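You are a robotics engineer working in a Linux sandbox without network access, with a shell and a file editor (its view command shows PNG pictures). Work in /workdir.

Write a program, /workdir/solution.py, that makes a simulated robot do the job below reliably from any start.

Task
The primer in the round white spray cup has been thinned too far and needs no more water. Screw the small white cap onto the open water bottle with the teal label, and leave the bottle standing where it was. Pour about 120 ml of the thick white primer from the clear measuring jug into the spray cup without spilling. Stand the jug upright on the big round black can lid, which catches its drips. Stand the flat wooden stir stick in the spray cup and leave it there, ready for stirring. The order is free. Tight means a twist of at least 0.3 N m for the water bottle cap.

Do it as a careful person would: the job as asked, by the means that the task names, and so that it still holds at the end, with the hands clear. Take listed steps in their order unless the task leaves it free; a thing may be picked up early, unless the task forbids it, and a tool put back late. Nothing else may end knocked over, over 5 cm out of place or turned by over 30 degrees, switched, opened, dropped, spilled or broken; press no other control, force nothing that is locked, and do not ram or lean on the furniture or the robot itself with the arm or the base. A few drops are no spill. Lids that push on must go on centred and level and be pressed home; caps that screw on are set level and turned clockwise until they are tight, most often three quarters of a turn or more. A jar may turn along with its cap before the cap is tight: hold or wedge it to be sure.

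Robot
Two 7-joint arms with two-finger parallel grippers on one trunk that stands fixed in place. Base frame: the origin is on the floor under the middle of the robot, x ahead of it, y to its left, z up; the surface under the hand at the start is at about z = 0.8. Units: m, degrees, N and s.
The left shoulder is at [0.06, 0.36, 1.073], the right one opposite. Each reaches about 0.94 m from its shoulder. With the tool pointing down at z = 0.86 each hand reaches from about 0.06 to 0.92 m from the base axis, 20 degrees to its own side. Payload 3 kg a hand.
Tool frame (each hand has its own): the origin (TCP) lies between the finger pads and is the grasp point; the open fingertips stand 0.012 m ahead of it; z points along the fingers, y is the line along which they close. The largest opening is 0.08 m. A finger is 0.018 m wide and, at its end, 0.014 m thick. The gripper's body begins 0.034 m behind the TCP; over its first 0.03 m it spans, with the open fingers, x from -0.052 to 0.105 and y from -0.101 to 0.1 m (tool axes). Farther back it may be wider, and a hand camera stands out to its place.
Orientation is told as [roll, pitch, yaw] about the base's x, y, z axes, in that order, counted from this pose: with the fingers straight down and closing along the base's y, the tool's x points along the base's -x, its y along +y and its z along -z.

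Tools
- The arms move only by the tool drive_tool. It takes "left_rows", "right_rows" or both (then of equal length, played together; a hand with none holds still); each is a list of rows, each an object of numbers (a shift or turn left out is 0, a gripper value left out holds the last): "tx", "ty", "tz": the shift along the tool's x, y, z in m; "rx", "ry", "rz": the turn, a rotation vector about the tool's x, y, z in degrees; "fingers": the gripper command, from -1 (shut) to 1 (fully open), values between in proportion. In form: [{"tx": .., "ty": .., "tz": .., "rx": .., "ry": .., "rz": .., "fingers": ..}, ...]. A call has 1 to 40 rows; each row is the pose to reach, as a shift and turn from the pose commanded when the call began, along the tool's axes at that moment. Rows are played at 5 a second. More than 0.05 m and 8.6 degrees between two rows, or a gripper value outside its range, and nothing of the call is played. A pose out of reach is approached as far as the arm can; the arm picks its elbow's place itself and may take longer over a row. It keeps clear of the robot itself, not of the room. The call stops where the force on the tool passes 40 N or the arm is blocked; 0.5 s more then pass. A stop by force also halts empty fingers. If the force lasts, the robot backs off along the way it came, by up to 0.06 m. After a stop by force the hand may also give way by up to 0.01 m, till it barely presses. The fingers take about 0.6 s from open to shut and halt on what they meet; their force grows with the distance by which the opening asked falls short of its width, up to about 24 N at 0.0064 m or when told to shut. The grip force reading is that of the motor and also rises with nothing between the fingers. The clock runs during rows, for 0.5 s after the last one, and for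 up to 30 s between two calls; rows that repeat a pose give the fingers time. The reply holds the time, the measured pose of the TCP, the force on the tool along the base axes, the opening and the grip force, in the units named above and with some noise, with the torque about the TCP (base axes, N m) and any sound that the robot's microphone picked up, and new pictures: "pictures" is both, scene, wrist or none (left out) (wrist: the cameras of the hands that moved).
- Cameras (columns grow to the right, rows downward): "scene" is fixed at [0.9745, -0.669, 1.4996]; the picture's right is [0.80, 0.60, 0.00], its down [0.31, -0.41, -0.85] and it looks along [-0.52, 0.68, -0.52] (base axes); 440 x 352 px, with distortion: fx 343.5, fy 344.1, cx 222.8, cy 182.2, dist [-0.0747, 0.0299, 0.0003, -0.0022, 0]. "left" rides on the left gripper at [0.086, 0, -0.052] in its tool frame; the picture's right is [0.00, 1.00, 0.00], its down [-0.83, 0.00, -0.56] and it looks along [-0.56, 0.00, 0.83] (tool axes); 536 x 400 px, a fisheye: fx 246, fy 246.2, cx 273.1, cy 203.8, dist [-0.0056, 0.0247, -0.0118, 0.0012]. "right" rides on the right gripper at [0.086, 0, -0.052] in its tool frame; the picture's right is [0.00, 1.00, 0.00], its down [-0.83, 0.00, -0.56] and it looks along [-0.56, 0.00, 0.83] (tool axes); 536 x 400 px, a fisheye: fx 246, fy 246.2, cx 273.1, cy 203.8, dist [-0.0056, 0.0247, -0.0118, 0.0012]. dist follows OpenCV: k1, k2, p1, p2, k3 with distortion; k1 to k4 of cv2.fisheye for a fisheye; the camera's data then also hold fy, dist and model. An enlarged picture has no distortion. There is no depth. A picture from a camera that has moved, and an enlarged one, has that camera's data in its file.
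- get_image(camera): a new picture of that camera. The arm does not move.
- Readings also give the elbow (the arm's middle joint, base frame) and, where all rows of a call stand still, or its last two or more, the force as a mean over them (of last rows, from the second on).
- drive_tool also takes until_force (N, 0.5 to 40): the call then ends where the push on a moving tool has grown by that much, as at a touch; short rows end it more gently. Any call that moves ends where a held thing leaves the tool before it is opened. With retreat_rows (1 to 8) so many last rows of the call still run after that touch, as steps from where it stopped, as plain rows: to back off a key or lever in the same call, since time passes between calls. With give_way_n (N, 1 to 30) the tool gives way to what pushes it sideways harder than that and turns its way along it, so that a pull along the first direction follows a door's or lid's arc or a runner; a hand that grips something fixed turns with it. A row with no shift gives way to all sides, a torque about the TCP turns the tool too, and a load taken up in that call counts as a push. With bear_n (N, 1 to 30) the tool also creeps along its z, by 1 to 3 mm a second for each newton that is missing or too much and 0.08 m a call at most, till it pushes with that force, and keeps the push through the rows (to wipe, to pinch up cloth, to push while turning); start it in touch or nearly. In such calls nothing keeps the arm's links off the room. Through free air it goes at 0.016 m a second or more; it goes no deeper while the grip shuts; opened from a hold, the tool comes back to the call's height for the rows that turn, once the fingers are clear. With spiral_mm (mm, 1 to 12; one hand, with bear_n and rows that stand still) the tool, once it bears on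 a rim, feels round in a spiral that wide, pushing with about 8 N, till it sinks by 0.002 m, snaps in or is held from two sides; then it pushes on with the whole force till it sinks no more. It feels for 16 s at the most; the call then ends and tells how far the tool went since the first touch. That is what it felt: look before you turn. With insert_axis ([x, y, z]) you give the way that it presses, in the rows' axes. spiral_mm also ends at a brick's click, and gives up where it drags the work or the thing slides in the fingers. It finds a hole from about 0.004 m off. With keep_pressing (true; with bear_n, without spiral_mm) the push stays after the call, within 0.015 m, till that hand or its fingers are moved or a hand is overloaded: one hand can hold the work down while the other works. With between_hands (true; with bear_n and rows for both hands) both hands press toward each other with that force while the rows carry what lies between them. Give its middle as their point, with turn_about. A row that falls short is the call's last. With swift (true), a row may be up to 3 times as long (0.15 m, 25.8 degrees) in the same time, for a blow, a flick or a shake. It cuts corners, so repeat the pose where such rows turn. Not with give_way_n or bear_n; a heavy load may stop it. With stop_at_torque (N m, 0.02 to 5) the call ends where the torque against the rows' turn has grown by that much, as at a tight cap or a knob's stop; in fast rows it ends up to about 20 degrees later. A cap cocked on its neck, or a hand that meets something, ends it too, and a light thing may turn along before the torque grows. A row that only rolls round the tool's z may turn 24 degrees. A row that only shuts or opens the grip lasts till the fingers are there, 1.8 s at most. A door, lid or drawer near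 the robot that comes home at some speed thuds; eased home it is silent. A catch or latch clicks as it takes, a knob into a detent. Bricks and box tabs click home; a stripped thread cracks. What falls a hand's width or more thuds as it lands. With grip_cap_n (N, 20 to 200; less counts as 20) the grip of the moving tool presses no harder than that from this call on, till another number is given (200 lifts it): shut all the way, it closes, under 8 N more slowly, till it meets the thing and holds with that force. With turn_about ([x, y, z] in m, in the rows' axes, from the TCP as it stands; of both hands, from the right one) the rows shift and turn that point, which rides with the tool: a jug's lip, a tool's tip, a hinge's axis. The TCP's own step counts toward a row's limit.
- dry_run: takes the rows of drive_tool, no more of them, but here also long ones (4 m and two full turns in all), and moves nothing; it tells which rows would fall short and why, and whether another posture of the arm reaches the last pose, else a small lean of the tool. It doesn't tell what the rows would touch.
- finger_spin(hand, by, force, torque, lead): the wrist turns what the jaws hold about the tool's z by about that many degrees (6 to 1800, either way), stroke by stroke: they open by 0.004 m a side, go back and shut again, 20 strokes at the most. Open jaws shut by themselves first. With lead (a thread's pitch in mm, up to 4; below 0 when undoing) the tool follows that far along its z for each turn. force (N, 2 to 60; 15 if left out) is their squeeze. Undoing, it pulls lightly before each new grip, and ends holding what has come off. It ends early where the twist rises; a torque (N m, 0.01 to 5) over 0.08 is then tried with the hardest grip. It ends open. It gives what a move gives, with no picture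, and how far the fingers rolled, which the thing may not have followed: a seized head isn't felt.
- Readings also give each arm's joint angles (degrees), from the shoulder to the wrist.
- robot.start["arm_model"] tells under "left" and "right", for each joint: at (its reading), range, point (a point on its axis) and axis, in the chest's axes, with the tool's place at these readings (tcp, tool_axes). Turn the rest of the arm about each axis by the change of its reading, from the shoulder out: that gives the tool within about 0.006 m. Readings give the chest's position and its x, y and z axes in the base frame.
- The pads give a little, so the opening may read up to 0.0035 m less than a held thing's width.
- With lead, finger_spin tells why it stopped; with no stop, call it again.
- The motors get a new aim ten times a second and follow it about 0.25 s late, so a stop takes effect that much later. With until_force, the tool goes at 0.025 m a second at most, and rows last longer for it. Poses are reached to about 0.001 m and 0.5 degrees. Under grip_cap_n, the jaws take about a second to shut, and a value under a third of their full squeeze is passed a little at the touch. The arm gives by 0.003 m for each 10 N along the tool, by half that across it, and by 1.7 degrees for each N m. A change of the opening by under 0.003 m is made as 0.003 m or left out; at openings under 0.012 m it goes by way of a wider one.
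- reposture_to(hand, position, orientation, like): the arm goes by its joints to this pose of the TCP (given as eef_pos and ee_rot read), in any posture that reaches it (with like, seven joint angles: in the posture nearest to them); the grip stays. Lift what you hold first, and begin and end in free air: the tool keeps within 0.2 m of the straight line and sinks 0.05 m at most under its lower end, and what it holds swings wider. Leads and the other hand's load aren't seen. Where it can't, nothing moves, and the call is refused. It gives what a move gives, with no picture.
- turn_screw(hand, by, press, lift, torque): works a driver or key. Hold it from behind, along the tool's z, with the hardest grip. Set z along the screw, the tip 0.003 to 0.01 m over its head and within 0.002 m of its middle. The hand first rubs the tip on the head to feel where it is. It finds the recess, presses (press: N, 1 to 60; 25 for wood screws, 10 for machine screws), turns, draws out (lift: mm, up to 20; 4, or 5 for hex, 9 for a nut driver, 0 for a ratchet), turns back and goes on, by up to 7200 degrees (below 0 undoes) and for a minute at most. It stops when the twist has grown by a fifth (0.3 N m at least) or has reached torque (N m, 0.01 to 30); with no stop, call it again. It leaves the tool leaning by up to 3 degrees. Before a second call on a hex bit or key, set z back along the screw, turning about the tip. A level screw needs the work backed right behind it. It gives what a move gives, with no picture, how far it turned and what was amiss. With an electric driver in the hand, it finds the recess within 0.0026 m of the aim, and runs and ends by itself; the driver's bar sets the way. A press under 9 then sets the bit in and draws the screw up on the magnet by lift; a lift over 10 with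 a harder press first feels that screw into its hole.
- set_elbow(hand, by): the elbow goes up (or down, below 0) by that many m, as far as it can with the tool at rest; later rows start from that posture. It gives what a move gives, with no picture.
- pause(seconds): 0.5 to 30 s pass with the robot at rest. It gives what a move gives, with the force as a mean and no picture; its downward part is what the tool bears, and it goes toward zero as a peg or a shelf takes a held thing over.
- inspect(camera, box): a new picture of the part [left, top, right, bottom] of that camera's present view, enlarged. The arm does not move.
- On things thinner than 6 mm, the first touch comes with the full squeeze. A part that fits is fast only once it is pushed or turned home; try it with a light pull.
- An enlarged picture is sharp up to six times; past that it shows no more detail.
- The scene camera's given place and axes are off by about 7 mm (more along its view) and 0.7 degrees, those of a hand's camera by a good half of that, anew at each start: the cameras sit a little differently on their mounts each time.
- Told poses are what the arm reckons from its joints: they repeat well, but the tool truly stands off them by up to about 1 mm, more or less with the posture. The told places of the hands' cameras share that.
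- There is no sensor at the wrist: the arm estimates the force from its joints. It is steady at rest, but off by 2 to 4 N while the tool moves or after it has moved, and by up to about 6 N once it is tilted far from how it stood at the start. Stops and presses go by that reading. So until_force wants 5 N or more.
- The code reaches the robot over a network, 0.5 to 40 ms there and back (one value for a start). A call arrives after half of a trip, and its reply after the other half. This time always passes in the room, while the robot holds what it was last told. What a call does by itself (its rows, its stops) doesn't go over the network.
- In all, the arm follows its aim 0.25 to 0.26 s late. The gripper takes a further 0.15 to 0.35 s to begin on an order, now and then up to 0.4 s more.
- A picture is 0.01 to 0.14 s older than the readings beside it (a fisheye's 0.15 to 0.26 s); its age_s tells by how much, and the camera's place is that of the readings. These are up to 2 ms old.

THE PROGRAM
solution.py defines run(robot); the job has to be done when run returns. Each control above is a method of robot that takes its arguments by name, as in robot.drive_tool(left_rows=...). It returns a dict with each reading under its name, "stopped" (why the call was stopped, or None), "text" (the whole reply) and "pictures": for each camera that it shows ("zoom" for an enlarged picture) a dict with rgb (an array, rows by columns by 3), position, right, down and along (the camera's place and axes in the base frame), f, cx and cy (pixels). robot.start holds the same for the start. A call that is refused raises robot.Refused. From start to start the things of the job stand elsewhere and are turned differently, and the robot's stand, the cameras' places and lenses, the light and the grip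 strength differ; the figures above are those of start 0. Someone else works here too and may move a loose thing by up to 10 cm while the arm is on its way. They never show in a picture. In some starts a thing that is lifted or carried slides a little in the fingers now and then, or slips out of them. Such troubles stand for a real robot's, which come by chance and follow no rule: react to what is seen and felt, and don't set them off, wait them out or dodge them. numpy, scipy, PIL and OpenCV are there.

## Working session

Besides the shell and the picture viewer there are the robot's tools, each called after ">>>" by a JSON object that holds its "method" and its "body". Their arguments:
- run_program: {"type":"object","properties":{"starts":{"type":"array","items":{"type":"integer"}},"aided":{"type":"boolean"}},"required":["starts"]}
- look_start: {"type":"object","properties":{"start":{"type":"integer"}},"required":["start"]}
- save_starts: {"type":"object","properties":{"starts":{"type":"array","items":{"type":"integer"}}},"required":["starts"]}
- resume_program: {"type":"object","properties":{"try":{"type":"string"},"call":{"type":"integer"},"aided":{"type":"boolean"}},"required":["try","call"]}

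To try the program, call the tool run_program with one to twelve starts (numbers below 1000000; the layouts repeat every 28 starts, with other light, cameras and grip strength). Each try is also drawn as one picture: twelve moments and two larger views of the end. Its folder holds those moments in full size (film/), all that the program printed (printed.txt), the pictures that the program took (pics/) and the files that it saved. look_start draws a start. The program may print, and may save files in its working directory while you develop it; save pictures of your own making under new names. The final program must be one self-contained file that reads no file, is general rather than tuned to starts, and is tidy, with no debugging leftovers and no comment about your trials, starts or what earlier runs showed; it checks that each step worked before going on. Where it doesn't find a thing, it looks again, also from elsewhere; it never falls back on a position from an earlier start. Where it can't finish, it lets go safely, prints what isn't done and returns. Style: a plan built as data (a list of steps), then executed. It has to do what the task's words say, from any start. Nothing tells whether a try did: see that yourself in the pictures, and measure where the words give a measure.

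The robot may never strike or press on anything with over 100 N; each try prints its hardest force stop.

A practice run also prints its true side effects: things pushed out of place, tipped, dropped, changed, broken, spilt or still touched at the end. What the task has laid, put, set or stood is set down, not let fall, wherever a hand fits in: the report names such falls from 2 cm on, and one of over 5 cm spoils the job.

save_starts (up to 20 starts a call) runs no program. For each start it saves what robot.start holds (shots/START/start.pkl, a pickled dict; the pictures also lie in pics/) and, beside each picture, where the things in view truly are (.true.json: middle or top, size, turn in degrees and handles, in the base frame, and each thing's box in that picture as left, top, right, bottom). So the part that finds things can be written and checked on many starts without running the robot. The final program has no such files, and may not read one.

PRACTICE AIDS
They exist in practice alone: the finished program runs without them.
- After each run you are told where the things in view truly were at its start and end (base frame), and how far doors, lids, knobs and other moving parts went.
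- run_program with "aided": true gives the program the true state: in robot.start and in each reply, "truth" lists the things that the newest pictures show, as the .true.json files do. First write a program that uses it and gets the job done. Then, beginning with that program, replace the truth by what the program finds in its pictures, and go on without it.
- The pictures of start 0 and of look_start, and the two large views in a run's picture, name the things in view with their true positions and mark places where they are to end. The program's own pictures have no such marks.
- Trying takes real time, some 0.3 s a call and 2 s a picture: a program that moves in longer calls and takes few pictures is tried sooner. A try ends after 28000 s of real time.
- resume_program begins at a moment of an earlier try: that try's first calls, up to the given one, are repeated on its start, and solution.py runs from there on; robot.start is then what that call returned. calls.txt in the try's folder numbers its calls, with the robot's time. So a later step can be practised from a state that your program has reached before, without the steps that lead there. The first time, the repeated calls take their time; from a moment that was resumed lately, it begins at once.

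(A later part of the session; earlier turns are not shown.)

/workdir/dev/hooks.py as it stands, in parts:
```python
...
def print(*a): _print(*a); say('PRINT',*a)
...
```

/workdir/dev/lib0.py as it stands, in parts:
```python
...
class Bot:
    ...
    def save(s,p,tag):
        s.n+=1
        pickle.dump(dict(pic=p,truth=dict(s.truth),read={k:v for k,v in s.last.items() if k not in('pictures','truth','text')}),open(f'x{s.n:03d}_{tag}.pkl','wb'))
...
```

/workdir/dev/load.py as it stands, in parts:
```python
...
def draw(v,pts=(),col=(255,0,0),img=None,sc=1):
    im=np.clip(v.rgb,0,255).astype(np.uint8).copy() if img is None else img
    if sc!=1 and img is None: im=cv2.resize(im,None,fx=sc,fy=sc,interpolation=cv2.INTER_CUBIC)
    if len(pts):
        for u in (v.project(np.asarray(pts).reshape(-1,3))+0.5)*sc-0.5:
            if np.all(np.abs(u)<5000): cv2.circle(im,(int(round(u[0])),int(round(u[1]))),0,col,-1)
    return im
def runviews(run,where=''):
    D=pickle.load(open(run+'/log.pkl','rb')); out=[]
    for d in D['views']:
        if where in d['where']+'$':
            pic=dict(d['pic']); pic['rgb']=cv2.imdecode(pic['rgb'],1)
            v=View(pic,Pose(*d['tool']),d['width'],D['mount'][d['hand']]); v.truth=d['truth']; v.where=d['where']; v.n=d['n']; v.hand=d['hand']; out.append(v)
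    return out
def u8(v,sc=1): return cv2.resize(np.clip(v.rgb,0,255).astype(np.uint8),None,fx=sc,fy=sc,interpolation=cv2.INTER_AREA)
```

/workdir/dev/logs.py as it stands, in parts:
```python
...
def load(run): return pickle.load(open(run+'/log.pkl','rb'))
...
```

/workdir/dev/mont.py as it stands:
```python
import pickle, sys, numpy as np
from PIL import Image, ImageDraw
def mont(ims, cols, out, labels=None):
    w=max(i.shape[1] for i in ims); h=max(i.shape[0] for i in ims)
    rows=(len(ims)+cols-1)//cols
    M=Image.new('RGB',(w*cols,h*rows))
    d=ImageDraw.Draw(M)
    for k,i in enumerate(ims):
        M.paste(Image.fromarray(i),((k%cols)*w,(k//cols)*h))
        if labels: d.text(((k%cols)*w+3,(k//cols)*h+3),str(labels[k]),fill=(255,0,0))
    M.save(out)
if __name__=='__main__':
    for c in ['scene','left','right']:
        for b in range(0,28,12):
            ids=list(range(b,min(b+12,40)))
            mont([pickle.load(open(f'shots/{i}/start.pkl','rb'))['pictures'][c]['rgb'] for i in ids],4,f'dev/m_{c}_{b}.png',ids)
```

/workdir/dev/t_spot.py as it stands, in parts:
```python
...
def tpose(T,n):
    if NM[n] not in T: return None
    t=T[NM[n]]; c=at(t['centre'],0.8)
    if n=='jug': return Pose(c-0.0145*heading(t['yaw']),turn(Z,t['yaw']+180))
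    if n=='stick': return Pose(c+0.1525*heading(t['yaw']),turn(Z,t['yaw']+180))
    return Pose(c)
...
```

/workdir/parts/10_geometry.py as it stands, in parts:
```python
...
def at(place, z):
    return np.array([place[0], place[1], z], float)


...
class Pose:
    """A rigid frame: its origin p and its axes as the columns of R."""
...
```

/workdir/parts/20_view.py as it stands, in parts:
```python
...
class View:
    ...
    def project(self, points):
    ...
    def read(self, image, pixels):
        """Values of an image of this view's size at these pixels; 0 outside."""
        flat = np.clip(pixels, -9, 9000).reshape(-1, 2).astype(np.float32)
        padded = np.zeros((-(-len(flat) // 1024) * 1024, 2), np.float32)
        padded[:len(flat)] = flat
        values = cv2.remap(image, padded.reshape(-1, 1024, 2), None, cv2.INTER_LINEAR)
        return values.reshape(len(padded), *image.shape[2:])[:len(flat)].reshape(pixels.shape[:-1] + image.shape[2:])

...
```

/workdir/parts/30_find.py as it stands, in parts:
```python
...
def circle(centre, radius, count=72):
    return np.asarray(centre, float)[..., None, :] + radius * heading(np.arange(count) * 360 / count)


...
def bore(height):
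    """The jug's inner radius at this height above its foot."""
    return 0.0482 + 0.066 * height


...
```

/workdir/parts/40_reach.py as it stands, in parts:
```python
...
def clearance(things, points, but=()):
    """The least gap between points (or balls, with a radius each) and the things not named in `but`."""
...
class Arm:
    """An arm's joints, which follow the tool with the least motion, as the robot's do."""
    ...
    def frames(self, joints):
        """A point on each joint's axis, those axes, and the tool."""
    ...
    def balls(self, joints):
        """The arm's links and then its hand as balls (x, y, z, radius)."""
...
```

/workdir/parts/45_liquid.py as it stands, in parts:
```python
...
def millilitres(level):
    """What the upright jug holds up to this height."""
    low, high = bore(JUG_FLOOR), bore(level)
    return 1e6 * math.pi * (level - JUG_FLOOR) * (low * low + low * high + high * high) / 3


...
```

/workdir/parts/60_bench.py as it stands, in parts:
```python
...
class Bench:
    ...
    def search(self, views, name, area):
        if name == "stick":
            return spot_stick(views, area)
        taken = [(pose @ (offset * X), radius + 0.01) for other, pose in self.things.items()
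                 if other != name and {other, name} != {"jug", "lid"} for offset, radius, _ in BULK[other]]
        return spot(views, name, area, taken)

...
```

View /workdir/dev/v.png

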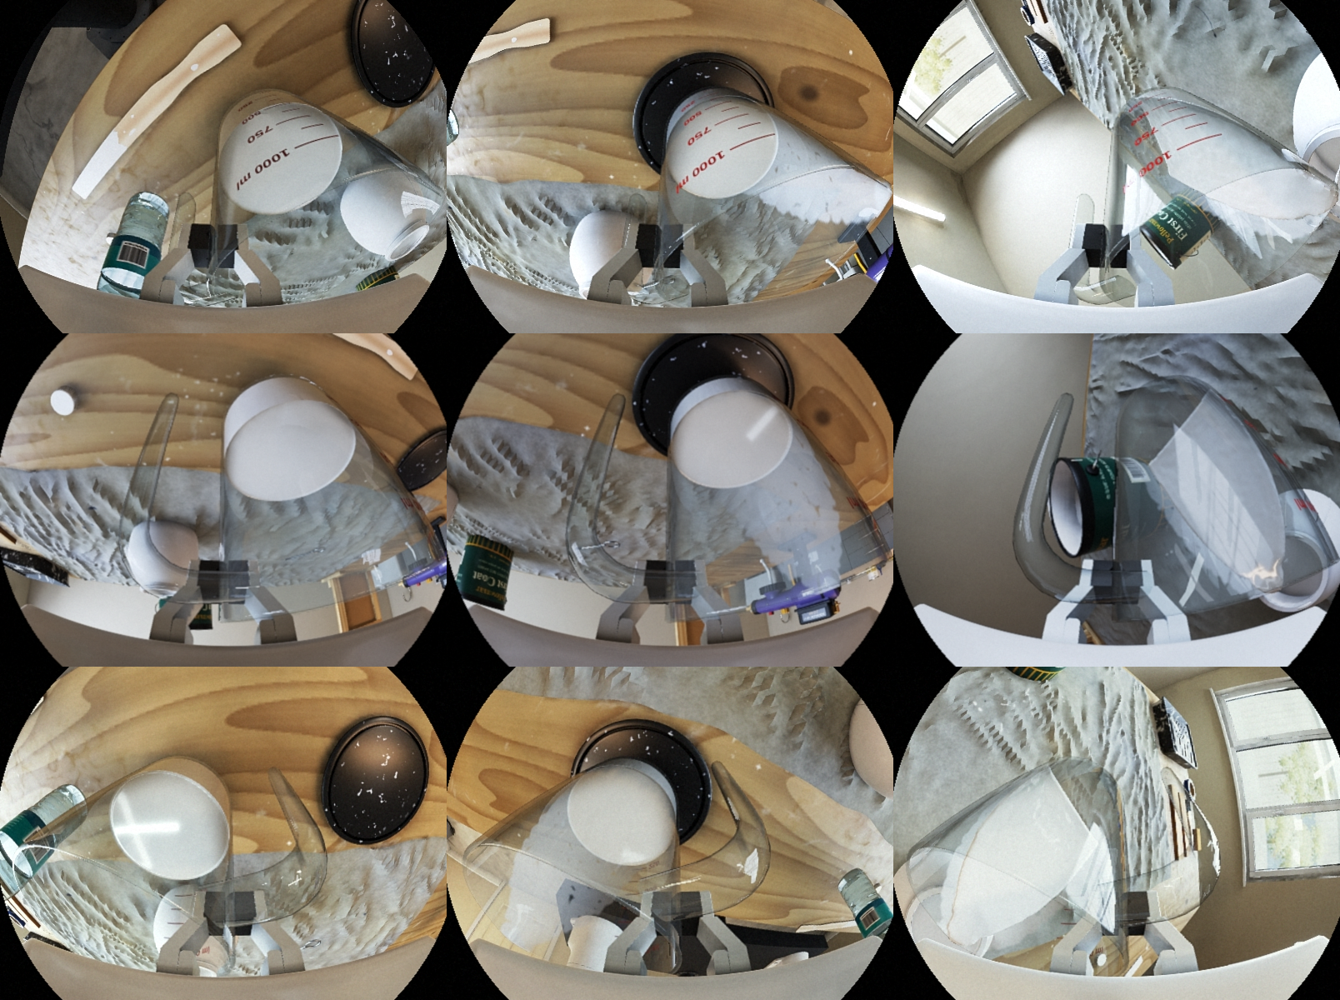

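```bash
cd /workdir && cat > dev/t_b.py <<'EOF'
exec(open('/workdir/dev/t_spot.py').read().split("if __name__")[0])
ims=[]
hs={V:optimize.brentq(lambda h:millilitres(h)-V,0.004,0.145) for V in (125,250,375,500,625,750,875,1000)}; print(hs)
for s,w,k in ((12,'take_jug/confirm',0),(12,'take_jug$',0)):
    v=runviews(f'runs/012_start{s}',w)[k]; jug=tpose(v.truth,'jug')
    im=draw(v,sc=4)
    for V,h in hs.items(): im=draw(v,circle(jug.p+h*Z,bore(h)+0.002,300),(0,0,255),im,4)
    c=(v.project(jug.p+0.08*Z)*4).astype(int); ims.append(im[max(0,c[1]-400):max(0,c[1]-400)+750,c[0]-380:c[0]+320])
Image.fromarray(np.hstack(ims)).save('dev/v.png')
EOF
python dev/t_b.py
```

```text
{125: 0.01960759258104521, 250: 0.0355104803456626, 375: 0.05077897412425473, 500: 0.06547279072573163, 625: 0.07964313105217584, 750: 0.09333426560135268, 875: 0.10658476233432367, 1000: 0.11942845037004615}
```

View /workdir/dev/v.png

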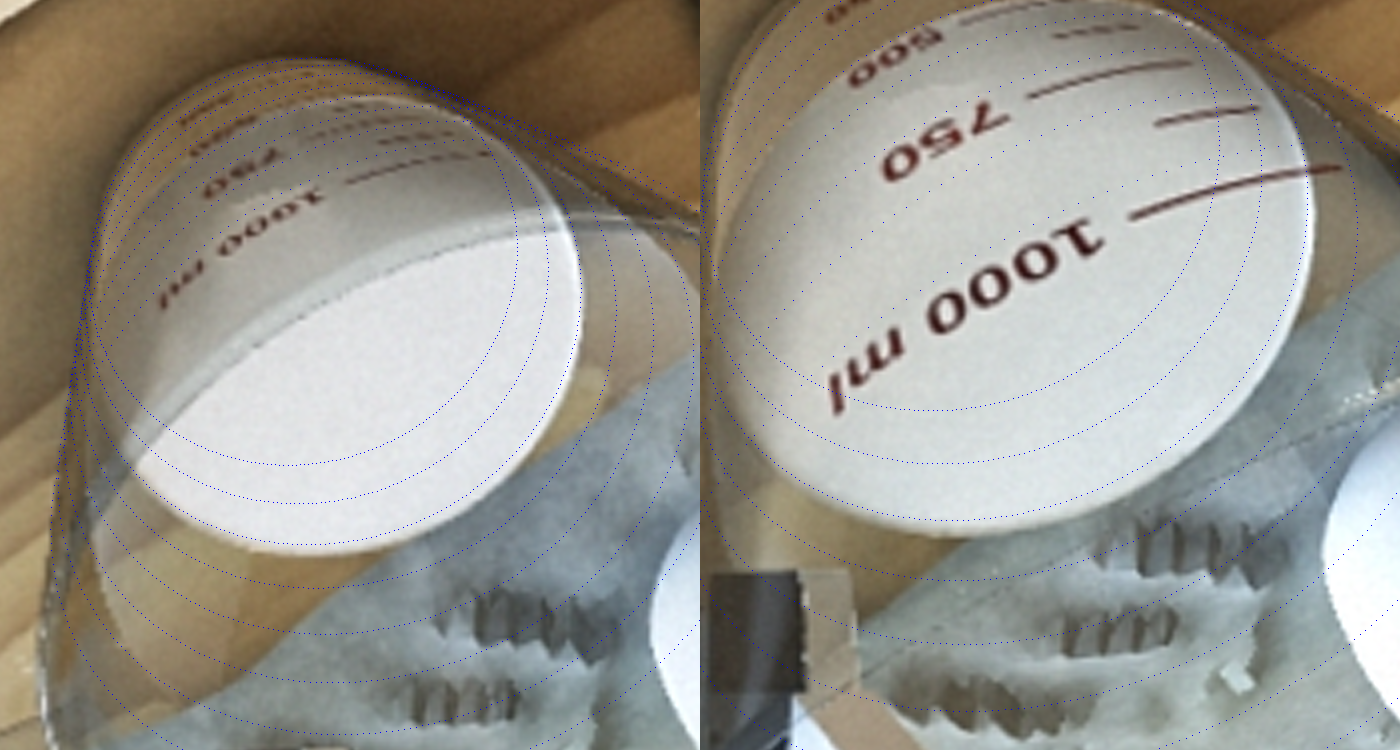

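```bash
cd /workdir && cat > dev/t_b.py <<'EOF'
exec(open('/workdir/dev/load.py').read())
rows=[[],[]]
for s in (16,25,15,19,22,12):
    c=runviews(f'runs/012_start{s}','tip_jug$')
    rows[0].append(u8(c[2])[130:400,140:400]); rows[1].append(u8(c[4])[130:400,140:400])
Image.fromarray(np.vstack([np.hstack(r) for r in rows])).save('dev/v.png')
EOF
python dev/t_b.py
```

```text
(no output)
```

View /workdir/dev/v.png

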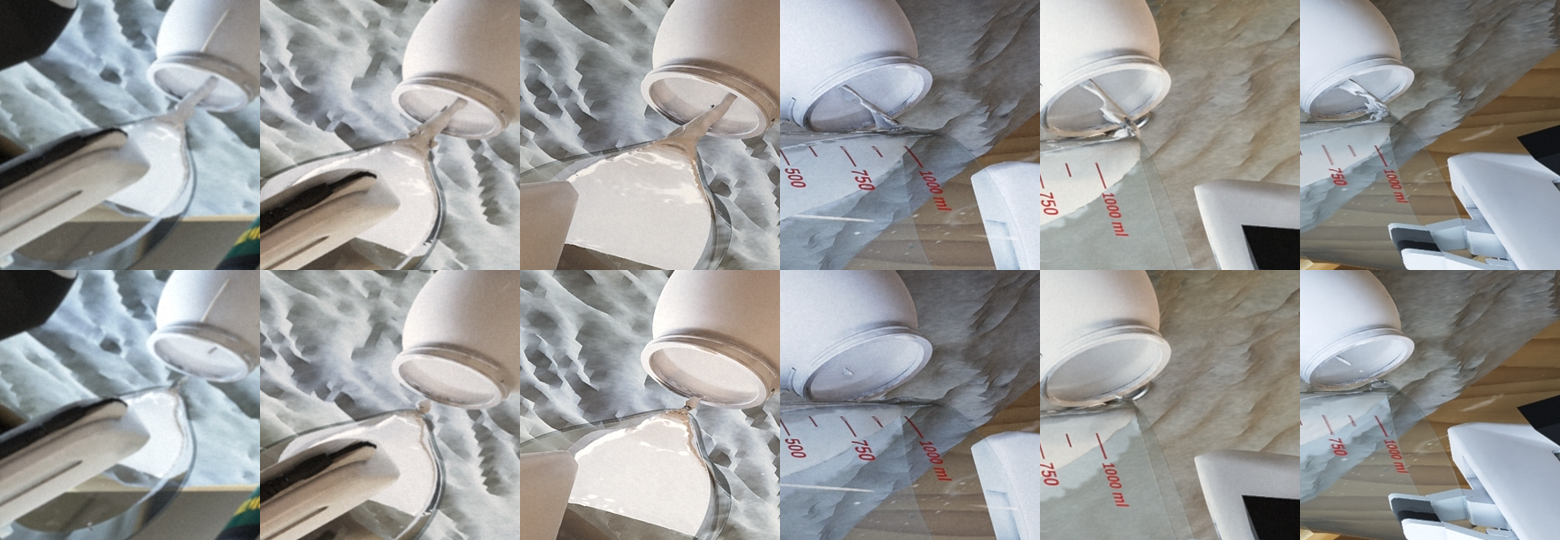

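```bash
cd /workdir && echo "-- 15"; grep "DRY FAIL" runs/012_start15/log.txt | cut -c1-230 | head -4; echo "-- 17"; grep -B3 -A8 "STOP.*force on the tool changed" runs/012_start17/log.txt | grep -A9 "stand_stick" | cut -c1-190 | head -14; echo "-- 20"; grep -B2 -A2 "STOP" runs/012_start20/log.txt | grep -v inhand | grep -B2 -A2 "40 N\|passe\|block" | cut -c1-250; echo "-- 24"; grep -B3 -A1 "blocked" runs/012_start24/log.txt | cut -c1-220 | head -12; echo "-- 19"; grep -B4 "PRINT" runs/012_start19/log.txt | cut -c1-200 | head -12; for d in runs/012_*; do echo $d $(grep -c "DRY FAIL" $d/log.txt) $(grep HEARD $d/log.txt | sed 's/.*[0-9]s \([a-z_\/]*\) .*HEARD/\1/' | cut -c1-60); done
```

```text
-- 15
13 plan_pour/choose DRY FAIL right hand would fall short: row 10, 11, 12, 13 (row 10: joint 2, 7 at its end (1 is at the shoulder); short by 0.007 m and 33.0 degrees; another posture of the
14 plan_pour/choose DRY FAIL right hand would fall short: row 10, 11, 12, 13 (row 10: joint 2, 7 at its end (1 is at the shoulder); short by 0.007 m and 33.0 degrees; another posture of the
87 hold_bottle/choose DRY FAIL left hand would fall short: row 12, 13, 14, 15 (row 12: the arm would meet the robot's body; short by 0.006 m and 33.0 degrees; another posture of the arm reach
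88 hold_bottle/choose DRY FAIL left hand would fall short: row 12, 13, 14, 15 (row 12: the arm would meet the robot's body; short by 0.008 m and 45.0 degrees; another posture of the arm reach
-- 17
148 332s stand_stick r [0.6602 0.208  1.0151] w 0.0267 F [-0.3, -1.9, 1.4] q [-86 -72 108  83 -48  19 -60]  
  inhand stick [-43   1  12] t85
149 334s stand_stick/lower r [0.6606 0.2085 1.0007] w 0.0267 F [0.2, -1.7, 2.8] q [-86 -74 108  83 -47  19 -59] STOP stopped in row 10 (right hand): the force on the tool changed by as much 
  inhand stick [-43   0  11] t85
150 336s stand_stick/release r [0.6606 0.2088 1.0007] w 0.0297 F [0.5, -1.7, 1.6] q [-86 -74 108  83 -47  19 -58]  
  inhand stick [-69   6  22] t55
151 337s stand_stick/release r [0.6606 0.2088 1.0007] w 0.0338 F [0.5, -1.7, 1.6] q [-86 -74 108  83 -47  19 -58]  
  inhand stick [-69   6  22] t55
152 338s stand_stick/release r [0.6606 0.2088 1.0007] w 0.0377 F [0.5, -1.7, 1.5] q [-86 -74 108  83 -47  19 -58]  
  inhand stick [-69   6  22] t55
153 340s stand_stick/release r [0.6606 0.2088 1.0007] w 0.0517 F [0.5, -1.7, 1.6] q [-86 -74 108  83 -47  19 -58]  
-- 20
--
64 138s take_cap/shift_cap r [ 0.3158 -0.2437  0.8227] w 0.0294 F [0.8, 0.9, -2.9] q [ -16   -6   46  171   65   21 -138]  
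65 140s take_cap/shift_cap/lower r [ 0.316  -0.2438  0.8143] w 0.0294 F [1.4, 0.5, -2.9] q [ -16   -3   46  171   66   18 -140] STOP stopped in row 6 (right hand): the force on the tool passed its limit at 40 N (the readings are from after the 
66 141s take_cap/shift_cap/release r [ 0.3161 -0.2438  0.8142] w 0.0325 F [1.9, 0.6, -1.9] q [ -16   -3   46  171   66   18 -140]  
--
--
100 208s tighten l [ 0.4082 -0.1226  0.9046] w 0.0542 F [-4.3, -3.6, -0.5] q [  75   30  -37  128  115   80 -148]  
101 245s tighten r [ 0.4067 -0.1286  1.0063] w 0.0451 F [0.2, 0.4, -3.4] q [ 16 -18  17 148   7  50 -71] STOP the twist at the wrist rose to the torque asked for 
    {'stopped': 'the twist at the wrist rose to the torque asked for', 'clock': 245.0, 'stops so far': '1, the hardest at 40 N', 'fingers rolled': 270.0, 'strokes': 5} 19.7
  MOVED cap [0.407, -0.127, 0.999] y-87.0 -> [0.407, -0.129, 0.997] y4.0 t1
--
-- 24
72 145s take_cap/grasp_cap/examine_cap/hover r [ 0.5319 -0.1291  1.044 ] w 0.0542 F [0.2, 0.2, -0.9] q [ -4   9  34 110 -10  80 -12]  
  = examine_cap cap -0.3,+0.1 
75 148s take_cap/grasp_cap r [ 0.4858 -0.175   0.8423] w 0.0462 F [1.2, -1.2, -0.3] q [ -6  13  27 144 -14  25 -12]  
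79 150s take_cap/grasp_cap r [ 0.4869 -0.175   0.8281] w 0.0462 F [-0.8, -0.3, -1.8] q [ -7  16  27 144 -18  23  -8] STOP stopped in row 4 (right hand): the arm was blocked; the commanded pose is now the measured one 
PRINT screw the cap onto the water bottle: the right hand ended 0.015 m and 0 degrees off its goal: stopped in row 4 (right hand): the arm was blocked; the commanded pose is now the measured one
80 151s clear_hands/release r [ 0.4872 -0.1748  0.8283] w 0.0492 F [0.4, -0.5, -1.3] q [ -7  16  27 144 -18  23  -8]  
--
95 190s take_cap/grasp_cap/examine_cap/hover r [ 0.5514 -0.1813  1.0436] w 0.08 F [0.3, -1.2, 1.4] q [-33  12  54 111  -3  79  23]  
  = examine_cap cap -0.4,+0.3 
98 193s take_cap/grasp_cap r [ 0.4855 -0.1756  0.8433] w 0.046 F [0.7, -1.0, 1.7] q [-30  19  50 143 -31  28  60]  
102 195s take_cap/grasp_cap r [ 0.4872 -0.1749  0.8372] w 0.046 F [-0.5, -0.6, -0.4] q [-29  20  48 142 -32  28  61] STOP stopped in row 3 (right hand): the arm was blocked; the commanded pose is now the measured one 
PRINT screw the cap onto the water bottle: the right hand ended 0.024 m and 0 degrees off its goal: stopped in row 3 (right hand): the arm was blocked; the commanded pose is now the measured one
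-- 19
  = examine_cap cap -0.8,+0.2 
57 132s take_cap/grasp_cap r [ 0.4702 -0.2993  0.8448] w 0.0461 F [1.1, 0.1, 2.4] q [-15   6  22 153 -77  22 -55]  
61 134s take_cap/grasp_cap r [ 0.4692 -0.2993  0.8156] w 0.0461 F [2.7, -0.1, 1.7] q [-14  12  20 150 -86  23 -48]  
62 136s take_cap/grasp_cap/take r [ 0.4692 -0.2993  0.8156] w 0.0292 F [2.7, -0.2, 1.6] q [-14  12  20 150 -86  23 -48]  
PRINT screw the cap onto the water bottle: no hand finds a way to a free place for the cap
--
  = examine_cap cap -1.1,+0.3 
81 182s take_cap/grasp_cap r [ 0.4694 -0.2993  0.8452] w 0.0461 F [1.6, 0.9, 1.0] q [-98 -14 113 159  -4   9  65]  
85 184s take_cap/grasp_cap r [ 0.4691 -0.2996  0.8143] w 0.0461 F [0.9, -0.4, 3.8] q [-115  -18  131  158    2    3   62]  
86 186s take_cap/grasp_cap/take r [ 0.4694 -0.3001  0.8142] w 0.0292 F [-0.9, -0.6, 5.3] q [-116  -18  132  158    2    3   61]  
PRINT screw the cap onto the water bottle: no hand finds a way to a free place for the cap
--
runs/012_start12 1
runs/012_start13 1
runs/012_start15 17
runs/012_start16 0
runs/012_start17 0
runs/012_start18 3
runs/012_start19 0
runs/012_start20 0
runs/012_start22 3
runs/012_start23 0
runs/012_start24 0
runs/012_start25 0
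```

```bash
cd /workdir && for s in 12 13 18 22 25; do echo "-- $s"; grep -A30 "stand_stick/lower" runs/012_start$s/log.txt | grep -v "^  inhand.*xx" | sed 's/ q \[.*\]//' | cut -c1-130 | head -12; done
```

```text
-- 12
111 268s stand_stick/lower l [0.748  0.2658 1.0493] w 0.0267 F [0.6, 0.4, 4.9] STOP stopped in row 9 (left hand): the force on the
  inhand stick [-92   1  12] t86
112 269s stand_stick/release l [0.748  0.2659 1.0493] w 0.0297 F [0.4, 1.0, 3.6]  
  inhand stick [-92   1  15] t84
113 270s stand_stick/release l [0.748  0.2659 1.0493] w 0.0338 F [0.2, 0.8, 3.6]  
  inhand stick [-92   1  15] t84
114 271s stand_stick/release l [0.748  0.266  1.0493] w 0.0377 F [0.3, 1.0, 3.6]  
  inhand stick [-92   2  15] t84
115 273s stand_stick/release l [0.748  0.266  1.0493] w 0.0517 F [0.3, 1.0, 3.7]  
  inhand stick [-92   2  15] t84
116 274s stand_stick/release l [0.692  0.2436 1.0542] w 0.0517 F [0.2, 1.3, 3.9]  
118 282s stand_stick/park l [0.3386 0.5392 1.239 ] w 0.0517 F [0.4, -1.4, 0.6]  
-- 13
113 265s stand_stick/lower l [0.8396 0.061  1.0487] w 0.0269 F [5.5, 0.2, -0.1] STOP stopped in row 9 (left hand): the force on th
  inhand stick [-91   1  10] t85
114 267s stand_stick/release l [0.8396 0.061  1.0488] w 0.0298 F [5.1, 0.2, -1.0]  
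  inhand stick [-117   -1   21] t54
115 268s stand_stick/release l [0.8396 0.061  1.0488] w 0.0338 F [5.2, 0.3, -0.8]  
  inhand stick [-117   -1   21] t54
116 270s stand_stick/release l [0.8396 0.061  1.0488] w 0.0378 F [5.1, 0.4, -0.8]  
  inhand stick [-117   -1   21] t54
117 271s stand_stick/release l [0.8396 0.061  1.0488] w 0.0518 F [5.1, 0.3, -0.9]  
  inhand stick [-117   -1   21] t54
118 273s stand_stick/release l [0.7802 0.0528 1.0534] w 0.0518 F [3.4, -2.0, -1.8]  
120 281s stand_stick/park l [0.3407 0.5406 1.24  ] w 0.0518 F [0.8, -1.7, -1.3]  
-- 18
114 269s stand_stick/lower l [ 0.6378 -0.2233  1.0442] w 0.0266 F [-0.2, -0.6, 1.9] STOP stopped in row 11 (left hand): the force 
  inhand stick [90  0 17] t98
115 270s stand_stick/release l [ 0.6377 -0.2233  1.0442] w 0.0297 F [-0.2, -0.5, 1.0]  
  inhand stick [102  -3  11] t115
116 271s stand_stick/release l [ 0.6377 -0.2233  1.0442] w 0.0336 F [-0.2, -0.5, 1.0]  
  inhand stick [104  -2  16] t117
117 272s stand_stick/release l [ 0.6377 -0.2233  1.0442] w 0.0378 F [-0.1, -0.5, 1.0]  
  inhand stick [104  -2  16] t117
118 274s stand_stick/release l [ 0.6377 -0.2233  1.0442] w 0.0518 F [-0.2, -0.5, 1.0]  
  inhand stick [104  -2  16] t117
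119 275s stand_stick/release l [ 0.6397 -0.1639  1.039 ] w 0.0518 F [1.7, -0.9, 0.5]  
  MOVED stick [0.635, -0.248, 0.942] y-107.0 -> [0.643, -0.231, 0.934] y-103.0 t129
-- 22
115 278s stand_stick/lower l [0.752  0.0763 1.0472] w 0.0267 F [0.1, 2.1, 0.5] STOP stopped in row 11 (left hand): the force on th
  inhand stick [-89   0  14] t87
116 280s stand_stick/release l [0.7506 0.0768 1.0472] w 0.0297 F [0.7, 1.1, -0.6]  
  inhand stick [-89   1  18] t86
117 281s stand_stick/release l [0.7506 0.0768 1.0472] w 0.0337 F [0.7, 1.1, -0.6]  
  inhand stick [-89   1  18] t86
118 282s stand_stick/release l [0.7506 0.0768 1.0473] w 0.0376 F [0.7, 1.1, -0.5]  
  inhand stick [-89   1  18] t86
119 284s stand_stick/release l [0.7506 0.0768 1.0472] w 0.0518 F [0.8, 1.1, -0.6]  
  inhand stick [-89   1  18] t86
120 285s stand_stick/release l [0.6913 0.0695 1.0529] w 0.0518 F [-1.0, -0.3, 0.2]  
122 293s stand_stick/park l [0.3398 0.5402 1.2374] w 0.0518 F [-1.5, -0.5, 0.1]  
-- 25
131 310s stand_stick/lower r [ 0.8537 -0.1956  1.0475] w 0.0267 F [-3.1, -3.9, -1.8] STOP stopped in row 10 (right hand): the forc
  inhand stick [-90   1  11] t85
132 311s stand_stick/release r [ 0.8536 -0.1956  1.0476] w 0.0297 F [-3.1, -3.9, -2.3]  
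  inhand stick [-99  -6  45] t38
133 312s stand_stick/release r [ 0.8536 -0.1956  1.0476] w 0.0336 F [-3.1, -3.9, -2.3]  
  inhand stick [-102   18   11] t79
134 314s stand_stick/release r [ 0.8537 -0.1956  1.0476] w 0.0378 F [-3.1, -3.9, -2.3]  
  inhand stick [-110  -11   19] t122
135 315s stand_stick/release r [ 0.8536 -0.1956  1.0476] w 0.0516 F [-3.0, -3.9, -2.4]  
  inhand stick [-117  -36  -14] t127
136 317s stand_stick/release r [ 0.8026 -0.1636  1.0525] w 0.0516 F [0.8, -1.4, -2.3]  
  MOVED stick [0.852, -0.152, 0.932] y-121.0 -> [0.856, -0.157, 0.938] y-134.0 t121
```

```bash
cd /workdir && cat > dev/t_b.py <<'EOF'
exec(open('/workdir/dev/t_pour.py').read().split("if __name__")[0])
S=pickle.load(open('shots/24/start.pkl','rb')); chest=Pose(S['chest position'],np.transpose(S['chest axes'])); arm=Arm(S['arm_model']['right'],chest)
print(np.degrees(arm.low),np.degrees(arm.high))
L=pickle.load(open('runs/012_start24/log.pkl','rb'))['log']
for i,c in enumerate(L):
    if 'blocked' in (c['read'].get('stopped') or ''):
        q=np.radians(c['read']['right_joint angles']); b=arm.balls(q); P,A,T=arm.frames(q)
        th={'bottle':Pose((0.338,-0.202,0.8))}
        print(i+1,np.degrees(q).round(),'wrist',P[4].round(3),'ax5',A[4].round(2),'ax6',A[5].round(2),[round(1000*clearance(th,x[None])) for x in b[:13]])
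        fore=A[4]*np.sign(A[4]@(P[3]-P[4])); top=np.array([0.338,-0.202,0.999])-P[4]; print('   top in forearm frame: back %.3f side(-ax6) %.3f other %.3f'%(top@fore,-top@A[5],top@np.cross(fore,A[5])))
EOF
python dev/t_b.py; ls runs/012_start24/film; grep -n "" runs/012_start24/calls.txt | sed -n '79p;102p'
```

```text
[-164.  -99. -164.    6. -164.  -33. -209.] [164.  99. 164. 174. 164. 179. 119.]
79 [ -7.  16.  27. 144. -18.  23.  -8.] wrist [ 0.416 -0.228  1.035] ax5 [ 0.32  0.24 -0.92] ax6 [-0.6  0.8  0. ] [256, 295, 352, 336, 326, 287, 201, 157, 132, 82, 19, 84, 100]
   top in forearm frame: back -0.014 side(-ax6) -0.068 other 0.057
102 [-29.  20.  48. 142. -32.  28.  61.] wrist [ 0.427 -0.239  1.044] ax5 [ 0.32  0.34 -0.88] ax6 [-0.72  0.69  0.  ] [259, 301, 359, 345, 335, 299, 214, 174, 153, 102, 36, 88, 105]
   top in forearm frame: back -0.024 side(-ax6) -0.090 other 0.052
103 [-29.  20.  48. 142. -32.  28.  61.] wrist [ 0.427 -0.239  1.044] ax5 [ 0.32  0.34 -0.88] ax6 [-0.72  0.69  0.  ] [259, 301, 360, 346, 336, 299, 214, 175, 153, 102, 35, 88, 105]
   top in forearm frame: back -0.024 side(-ax6) -0.090 other 0.051
126 [ -9.  16.  29. 143. -20.  24.  53.] wrist [ 0.418 -0.229  1.037] ax5 [ 0.32  0.25 -0.91] ax6 [-0.61  0.79 -0.  ] [256, 296, 353, 338, 328, 289, 203, 160, 135, 85, 21, 85, 101]
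   top in forearm frame: back -0.016 side(-ax6) -0.071 other 0.057
150 [-27.  19.  46. 143. -30.  27.  60.] wrist [ 0.424 -0.239  1.043] ax5 [ 0.32  0.33 -0.89] ax6 [-0.71  0.71  0.01] [259, 301, 359, 345, 335, 298, 213, 173, 151, 99, 33, 87, 104]
   top in forearm frame: back -0.024 side(-ax6) -0.087 other 0.052
00_0s.png
01_28s.png
02_46s.png
03_86s.png
04_109s.png
05_130s.png
06_154s.png
07_185s.png
08_223s.png
09_279s.png
10_335s.png
11_381s.png
79:79 149.5 s drive_tool
102:102 194.6 s drive_tool
```

View /workdir/runs/012_start24/film.png

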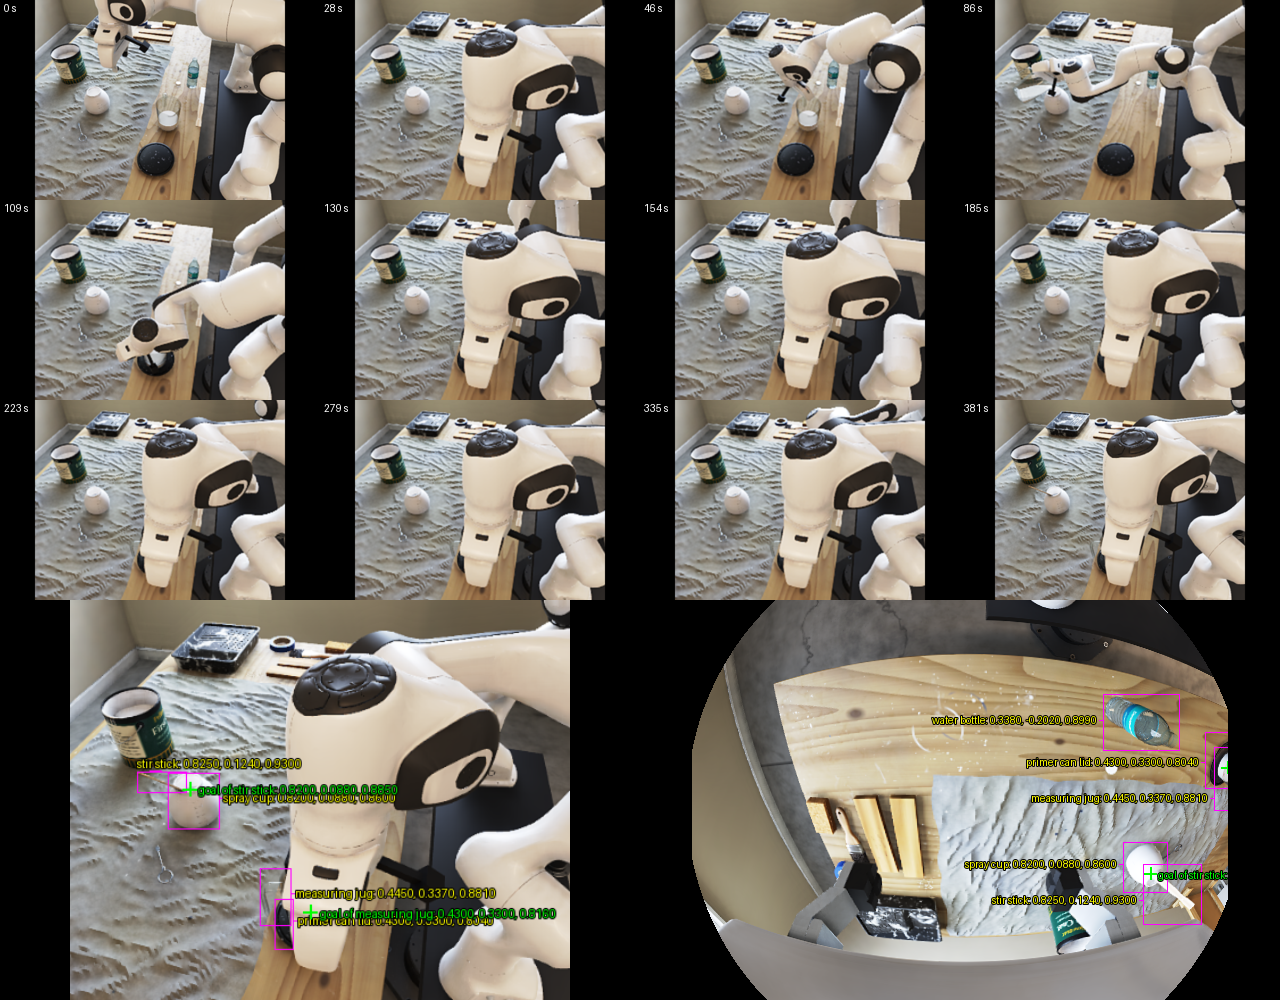

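```bash
cd /workdir && cat > dev/t_b.py <<'EOF'
exec(open('/workdir/dev/t_pour.py').read().split("if __name__")[0])
S=pickle.load(open('shots/0/start.pkl','rb')); chest=Pose(S['chest position'],np.transpose(S['chest axes'])); arm=Arm(S['arm_model']['right'],chest)
for run in sorted(glob.glob('runs/011_*')+glob.glob('runs/012_*')):
  L=pickle.load(open(run+'/log.pkl','rb'))['log']
  for i,c in enumerate(L):
    st=c['read'].get('stopped') or ''
    if 'right_joint angles' in c['read'] and 'water bottle' in c['truth'] and c['name']=='drive_tool' and 'right_rows' in c['args']:
        q=np.radians(c['read']['right_joint angles']); P,A,T=arm.frames(q)
        fore=A[4]*np.sign(A[4]@(P[3]-P[4])); top=at(c['truth']['water bottle']['centre'],0.999)-P[4]
        if np.linalg.norm(top)<0.125 and c['read']['right_eef_pos'][2]<0.85 and c['args']['right_rows']>3: print(run[5:],i+1,'back %.3f ax6 %.3f other %.3f'%(top@fore,top@A[5],top@np.cross(fore,A[5])),st[30:60])
EOF
python dev/t_b.py; python - <<'EOF'
from PIL import Image
import glob
im=[Image.open(f'/workdir/runs/012_start24/film/{n}').convert('RGB') for n in ('03_86s.png','04_109s.png')]
print(im[0].size)
o=Image.new('RGB',(im[0].width*2,im[0].height)); o.paste(im[0],(0,0)); o.paste(im[1],(im[0].width,0)); o.save('/workdir/dev/v.png')
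EOF
```

```text
011_start0 11 back -0.050 ax6 0.022 other 0.013 
011_start0 12 back -0.046 ax6 0.024 other 0.013  the arm was blocked; the comm
011_start1 11 back -0.060 ax6 -0.099 other -0.016 
011_start1 12 back -0.028 ax6 -0.094 other -0.024 
011_start14 12 back -0.036 ax6 -0.098 other -0.043 
011_start9 12 back -0.029 ax6 -0.108 other -0.047 
012_start15 61 back -0.005 ax6 0.031 other 0.121 
012_start15 65 back 0.014 ax6 0.036 other 0.106 
012_start15 83 back 0.035 ax6 0.027 other 0.113 
012_start16 103 back -0.043 ax6 -0.038 other 0.110 
012_start16 107 back -0.017 ax6 -0.030 other 0.106 
012_start17 60 back -0.046 ax6 0.102 other 0.040 
012_start19 57 back -0.078 ax6 -0.071 other 0.056 
012_start19 61 back -0.046 ax6 -0.063 other 0.063 
012_start24 57 back -0.026 ax6 0.047 other 0.096 
012_start24 61 back -0.007 ax6 0.055 other 0.079 
012_start24 75 back -0.025 ax6 0.060 other 0.067 
012_start24 79 back -0.014 ax6 0.068 other 0.057  the arm was blocked; the comm
012_start24 98 back -0.029 ax6 0.087 other 0.055 
012_start24 102 back -0.024 ax6 0.090 other 0.052  the arm was blocked; the comm
012_start24 122 back -0.026 ax6 0.065 other 0.063 
012_start24 126 back -0.016 ax6 0.071 other 0.058  the arm was blocked; the comm
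012_start24 146 back -0.029 ax6 0.083 other 0.057 
012_start24 150 back -0.024 ax6 0.087 other 0.052  the arm was blocked; the comm
(640, 400)
```

```bash
cd /workdir && grep -B3 -A2 "MOVED stick .0.37, -0.1," runs/012_start19/log.txt | sed 's/ q \[.*\]//' | cut -c1-150; echo; grep -B3 -A7 "held thing left" runs/012_start23/log.txt | sed 's/ q \[.*\]//' | cut -c1-150 | head -14; for s in 12 23 25; do echo "-- $s"; awk '/^[0-9]/{w=$1" "$3} /inhand/{k=$2 $3 $4 $5 $6; print w, $0}' runs/012_start$s/log.txt | grep -v release | python -c "
import sys,re
last={}
for l in sys.stdin:
    m=re.search(r'inhand (\w+) \[(.*)\]',l); v=list(map(int,m.group(2).split())); k=m.group(1)
    if k not in last or max(abs(a-b) for a,b in zip(v,last[k]))>=2: print(l.strip()); last[k]=v
"; done; grep "DRY FAIL" runs/012_start15/log.txt | cut -c1-200 | sed -n '6,9p'
```

```text
  = examine_stick stick -0.4,+1.1 -0.0deg 
165 366s plan/park r [ 0.3396 -0.5381  1.2414] w 0.0454 F [0.2, -0.1, 1.9]  
167 372s take_stick l [ 0.3712 -0.0089  0.844 ] w 0.0446 F [-0.2, -0.9, -0.8]  
  MOVED stick [0.37, -0.1, 0.802] y-90.0 -> [0.37, -0.187, 0.802] y-90.0 t0
PRINT stand the stir stick in the spray cup: (aided) stick moved
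170 373s clear_hands/release l [ 0.3712 -0.0088  0.8441] w 0.0475 F [-0.2, -1.1, -0.7]  

98 230s take_stick l [0.3716 0.1389 0.8432] w 0.0443 F [0.4, -0.5, -0.4]  
101 232s take_stick l [0.3712 0.1389 0.8134] w 0.0443 F [-0.9, -0.3, -1.0]  
102 234s take_stick/take l [0.3712 0.1389 0.8134] w 0.027 F [-1.1, -0.3, -0.7]  
104 235s stand_stick l [0.3711 0.1386 0.9041] w 0.0 F [-0.5, 1.3, -1.0] STOP stopped in row 3 (left hand): the held thing left the tool; the commanded
  inhand stick [-86   0 102] t0
PRINT stand the stir stick in the spray cup: the left hand ended 0.521 m and 110 degrees off its goal: stopped in row 3 (left hand): the held thing le
105 236s clear_hands/release l [0.3709 0.1385 0.9041] w 0.0019 F [-0.4, 1.1, -1.1]  
  inhand stick [-86   0 102] t0
106 238s clear_hands/release l [0.3709 0.1385 0.9042] w 0.0081 F [-0.6, 1.1, -0.9]  
  inhand stick [-86   0 102] t0
107 239s clear_hands/release l [0.3709 0.1385 0.9042] w 0.0109 F [-0.5, 1.0, -0.8]  
  inhand stick [-86   0 102] t0
108 240s clear_hands/release l [0.371  0.1385 0.9042] w 0.0251 F [-0.4, 1.1, -0.9]  
-- 12
19 take_jug   inhand jug [-6 38 54] t1
21 tip_jug   inhand jug [-5 40 56] t45
63 hold_bottle/park   inhand cap [-1  1  7] t0
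75 seat_cap   inhand cap [0 0 9] t0
106 stand_stick   inhand stick [-88   1  20] t90
110 stand_stick   inhand stick [-91   1  15] t87
111 stand_stick/lower   inhand stick [-92   1  12] t86
-- 23
19 take_jug   inhand jug [ 6 38 56] t2
21 tip_jug   inhand jug [ 6 40 58] t45
32 tip_jug   inhand jug [ 7 40 60] t52
34 tip_jug   inhand jug [ 9 40 60] t44
63 hold_bottle/park   inhand cap [0 0 7] t0
74 seat_cap   inhand cap [ 0 -1 12] t1
104 stand_stick   inhand stick [-86   0 102] t0
129 stand_stick   inhand stick [-89  -1  12] t85
-- 25
20 take_jug   inhand jug [ 5 39 55] t1
22 tip_jug   inhand jug [ 6 39 57] t45
37 stand_jug   inhand jug [ 3 40 58] t1
66 take_cap/shift_cap   inhand cap [ 3 -1  9] t0
84 hold_bottle/park   inhand cap [2 0 7] t0
96 seat_cap   inhand cap [ 1  0 10] t0
126 stand_stick   inhand stick [-90   1  11] t85
124 plan/choose DRY FAIL left hand would fall short: row 15 (row 15: the arm is stretched; short by 0.041 m and 290.0 degrees; another posture of the arm reaches the last pose)
125 plan/choose DRY FAIL left hand would fall short: row 15 (row 15: the arm is stretched; short by 0.046 m and 298.0 degrees; another posture of the arm reaches the last pose)
126 plan/choose DRY FAIL left hand would fall short: row 15 (row 15: the arm is stretched; short by 0.049 m and 305.0 degrees; another posture of the arm reaches the last pose)
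139 plan/choose DRY FAIL left hand would fall short: row 15 (row 15: the arm is stretched; short by 0.04 m and 290.0 degrees; another posture of the arm reaches the last pose)
```

```bash
cd /workdir && cat > dev/t_b.py <<'EOF'
exec(open('/workdir/dev/load.py').read())
rows=[[],[]]
for s in (12,18,16,17):
    run=f'runs/012_start{s}'
    a=runviews(run,'stand_stick/confirm')[0]; b=runviews(run,'stand_stick$')[0]
    rows[0].append(u8(a)[:,68:468]); rows[1].append(cv2.resize(u8(b),(400,400),interpolation=cv2.INTER_AREA))
Image.fromarray(np.vstack([np.hstack(r) for r in rows])).save('dev/v.png')
EOF
python dev/t_b.py
```

```text
(no output)
```

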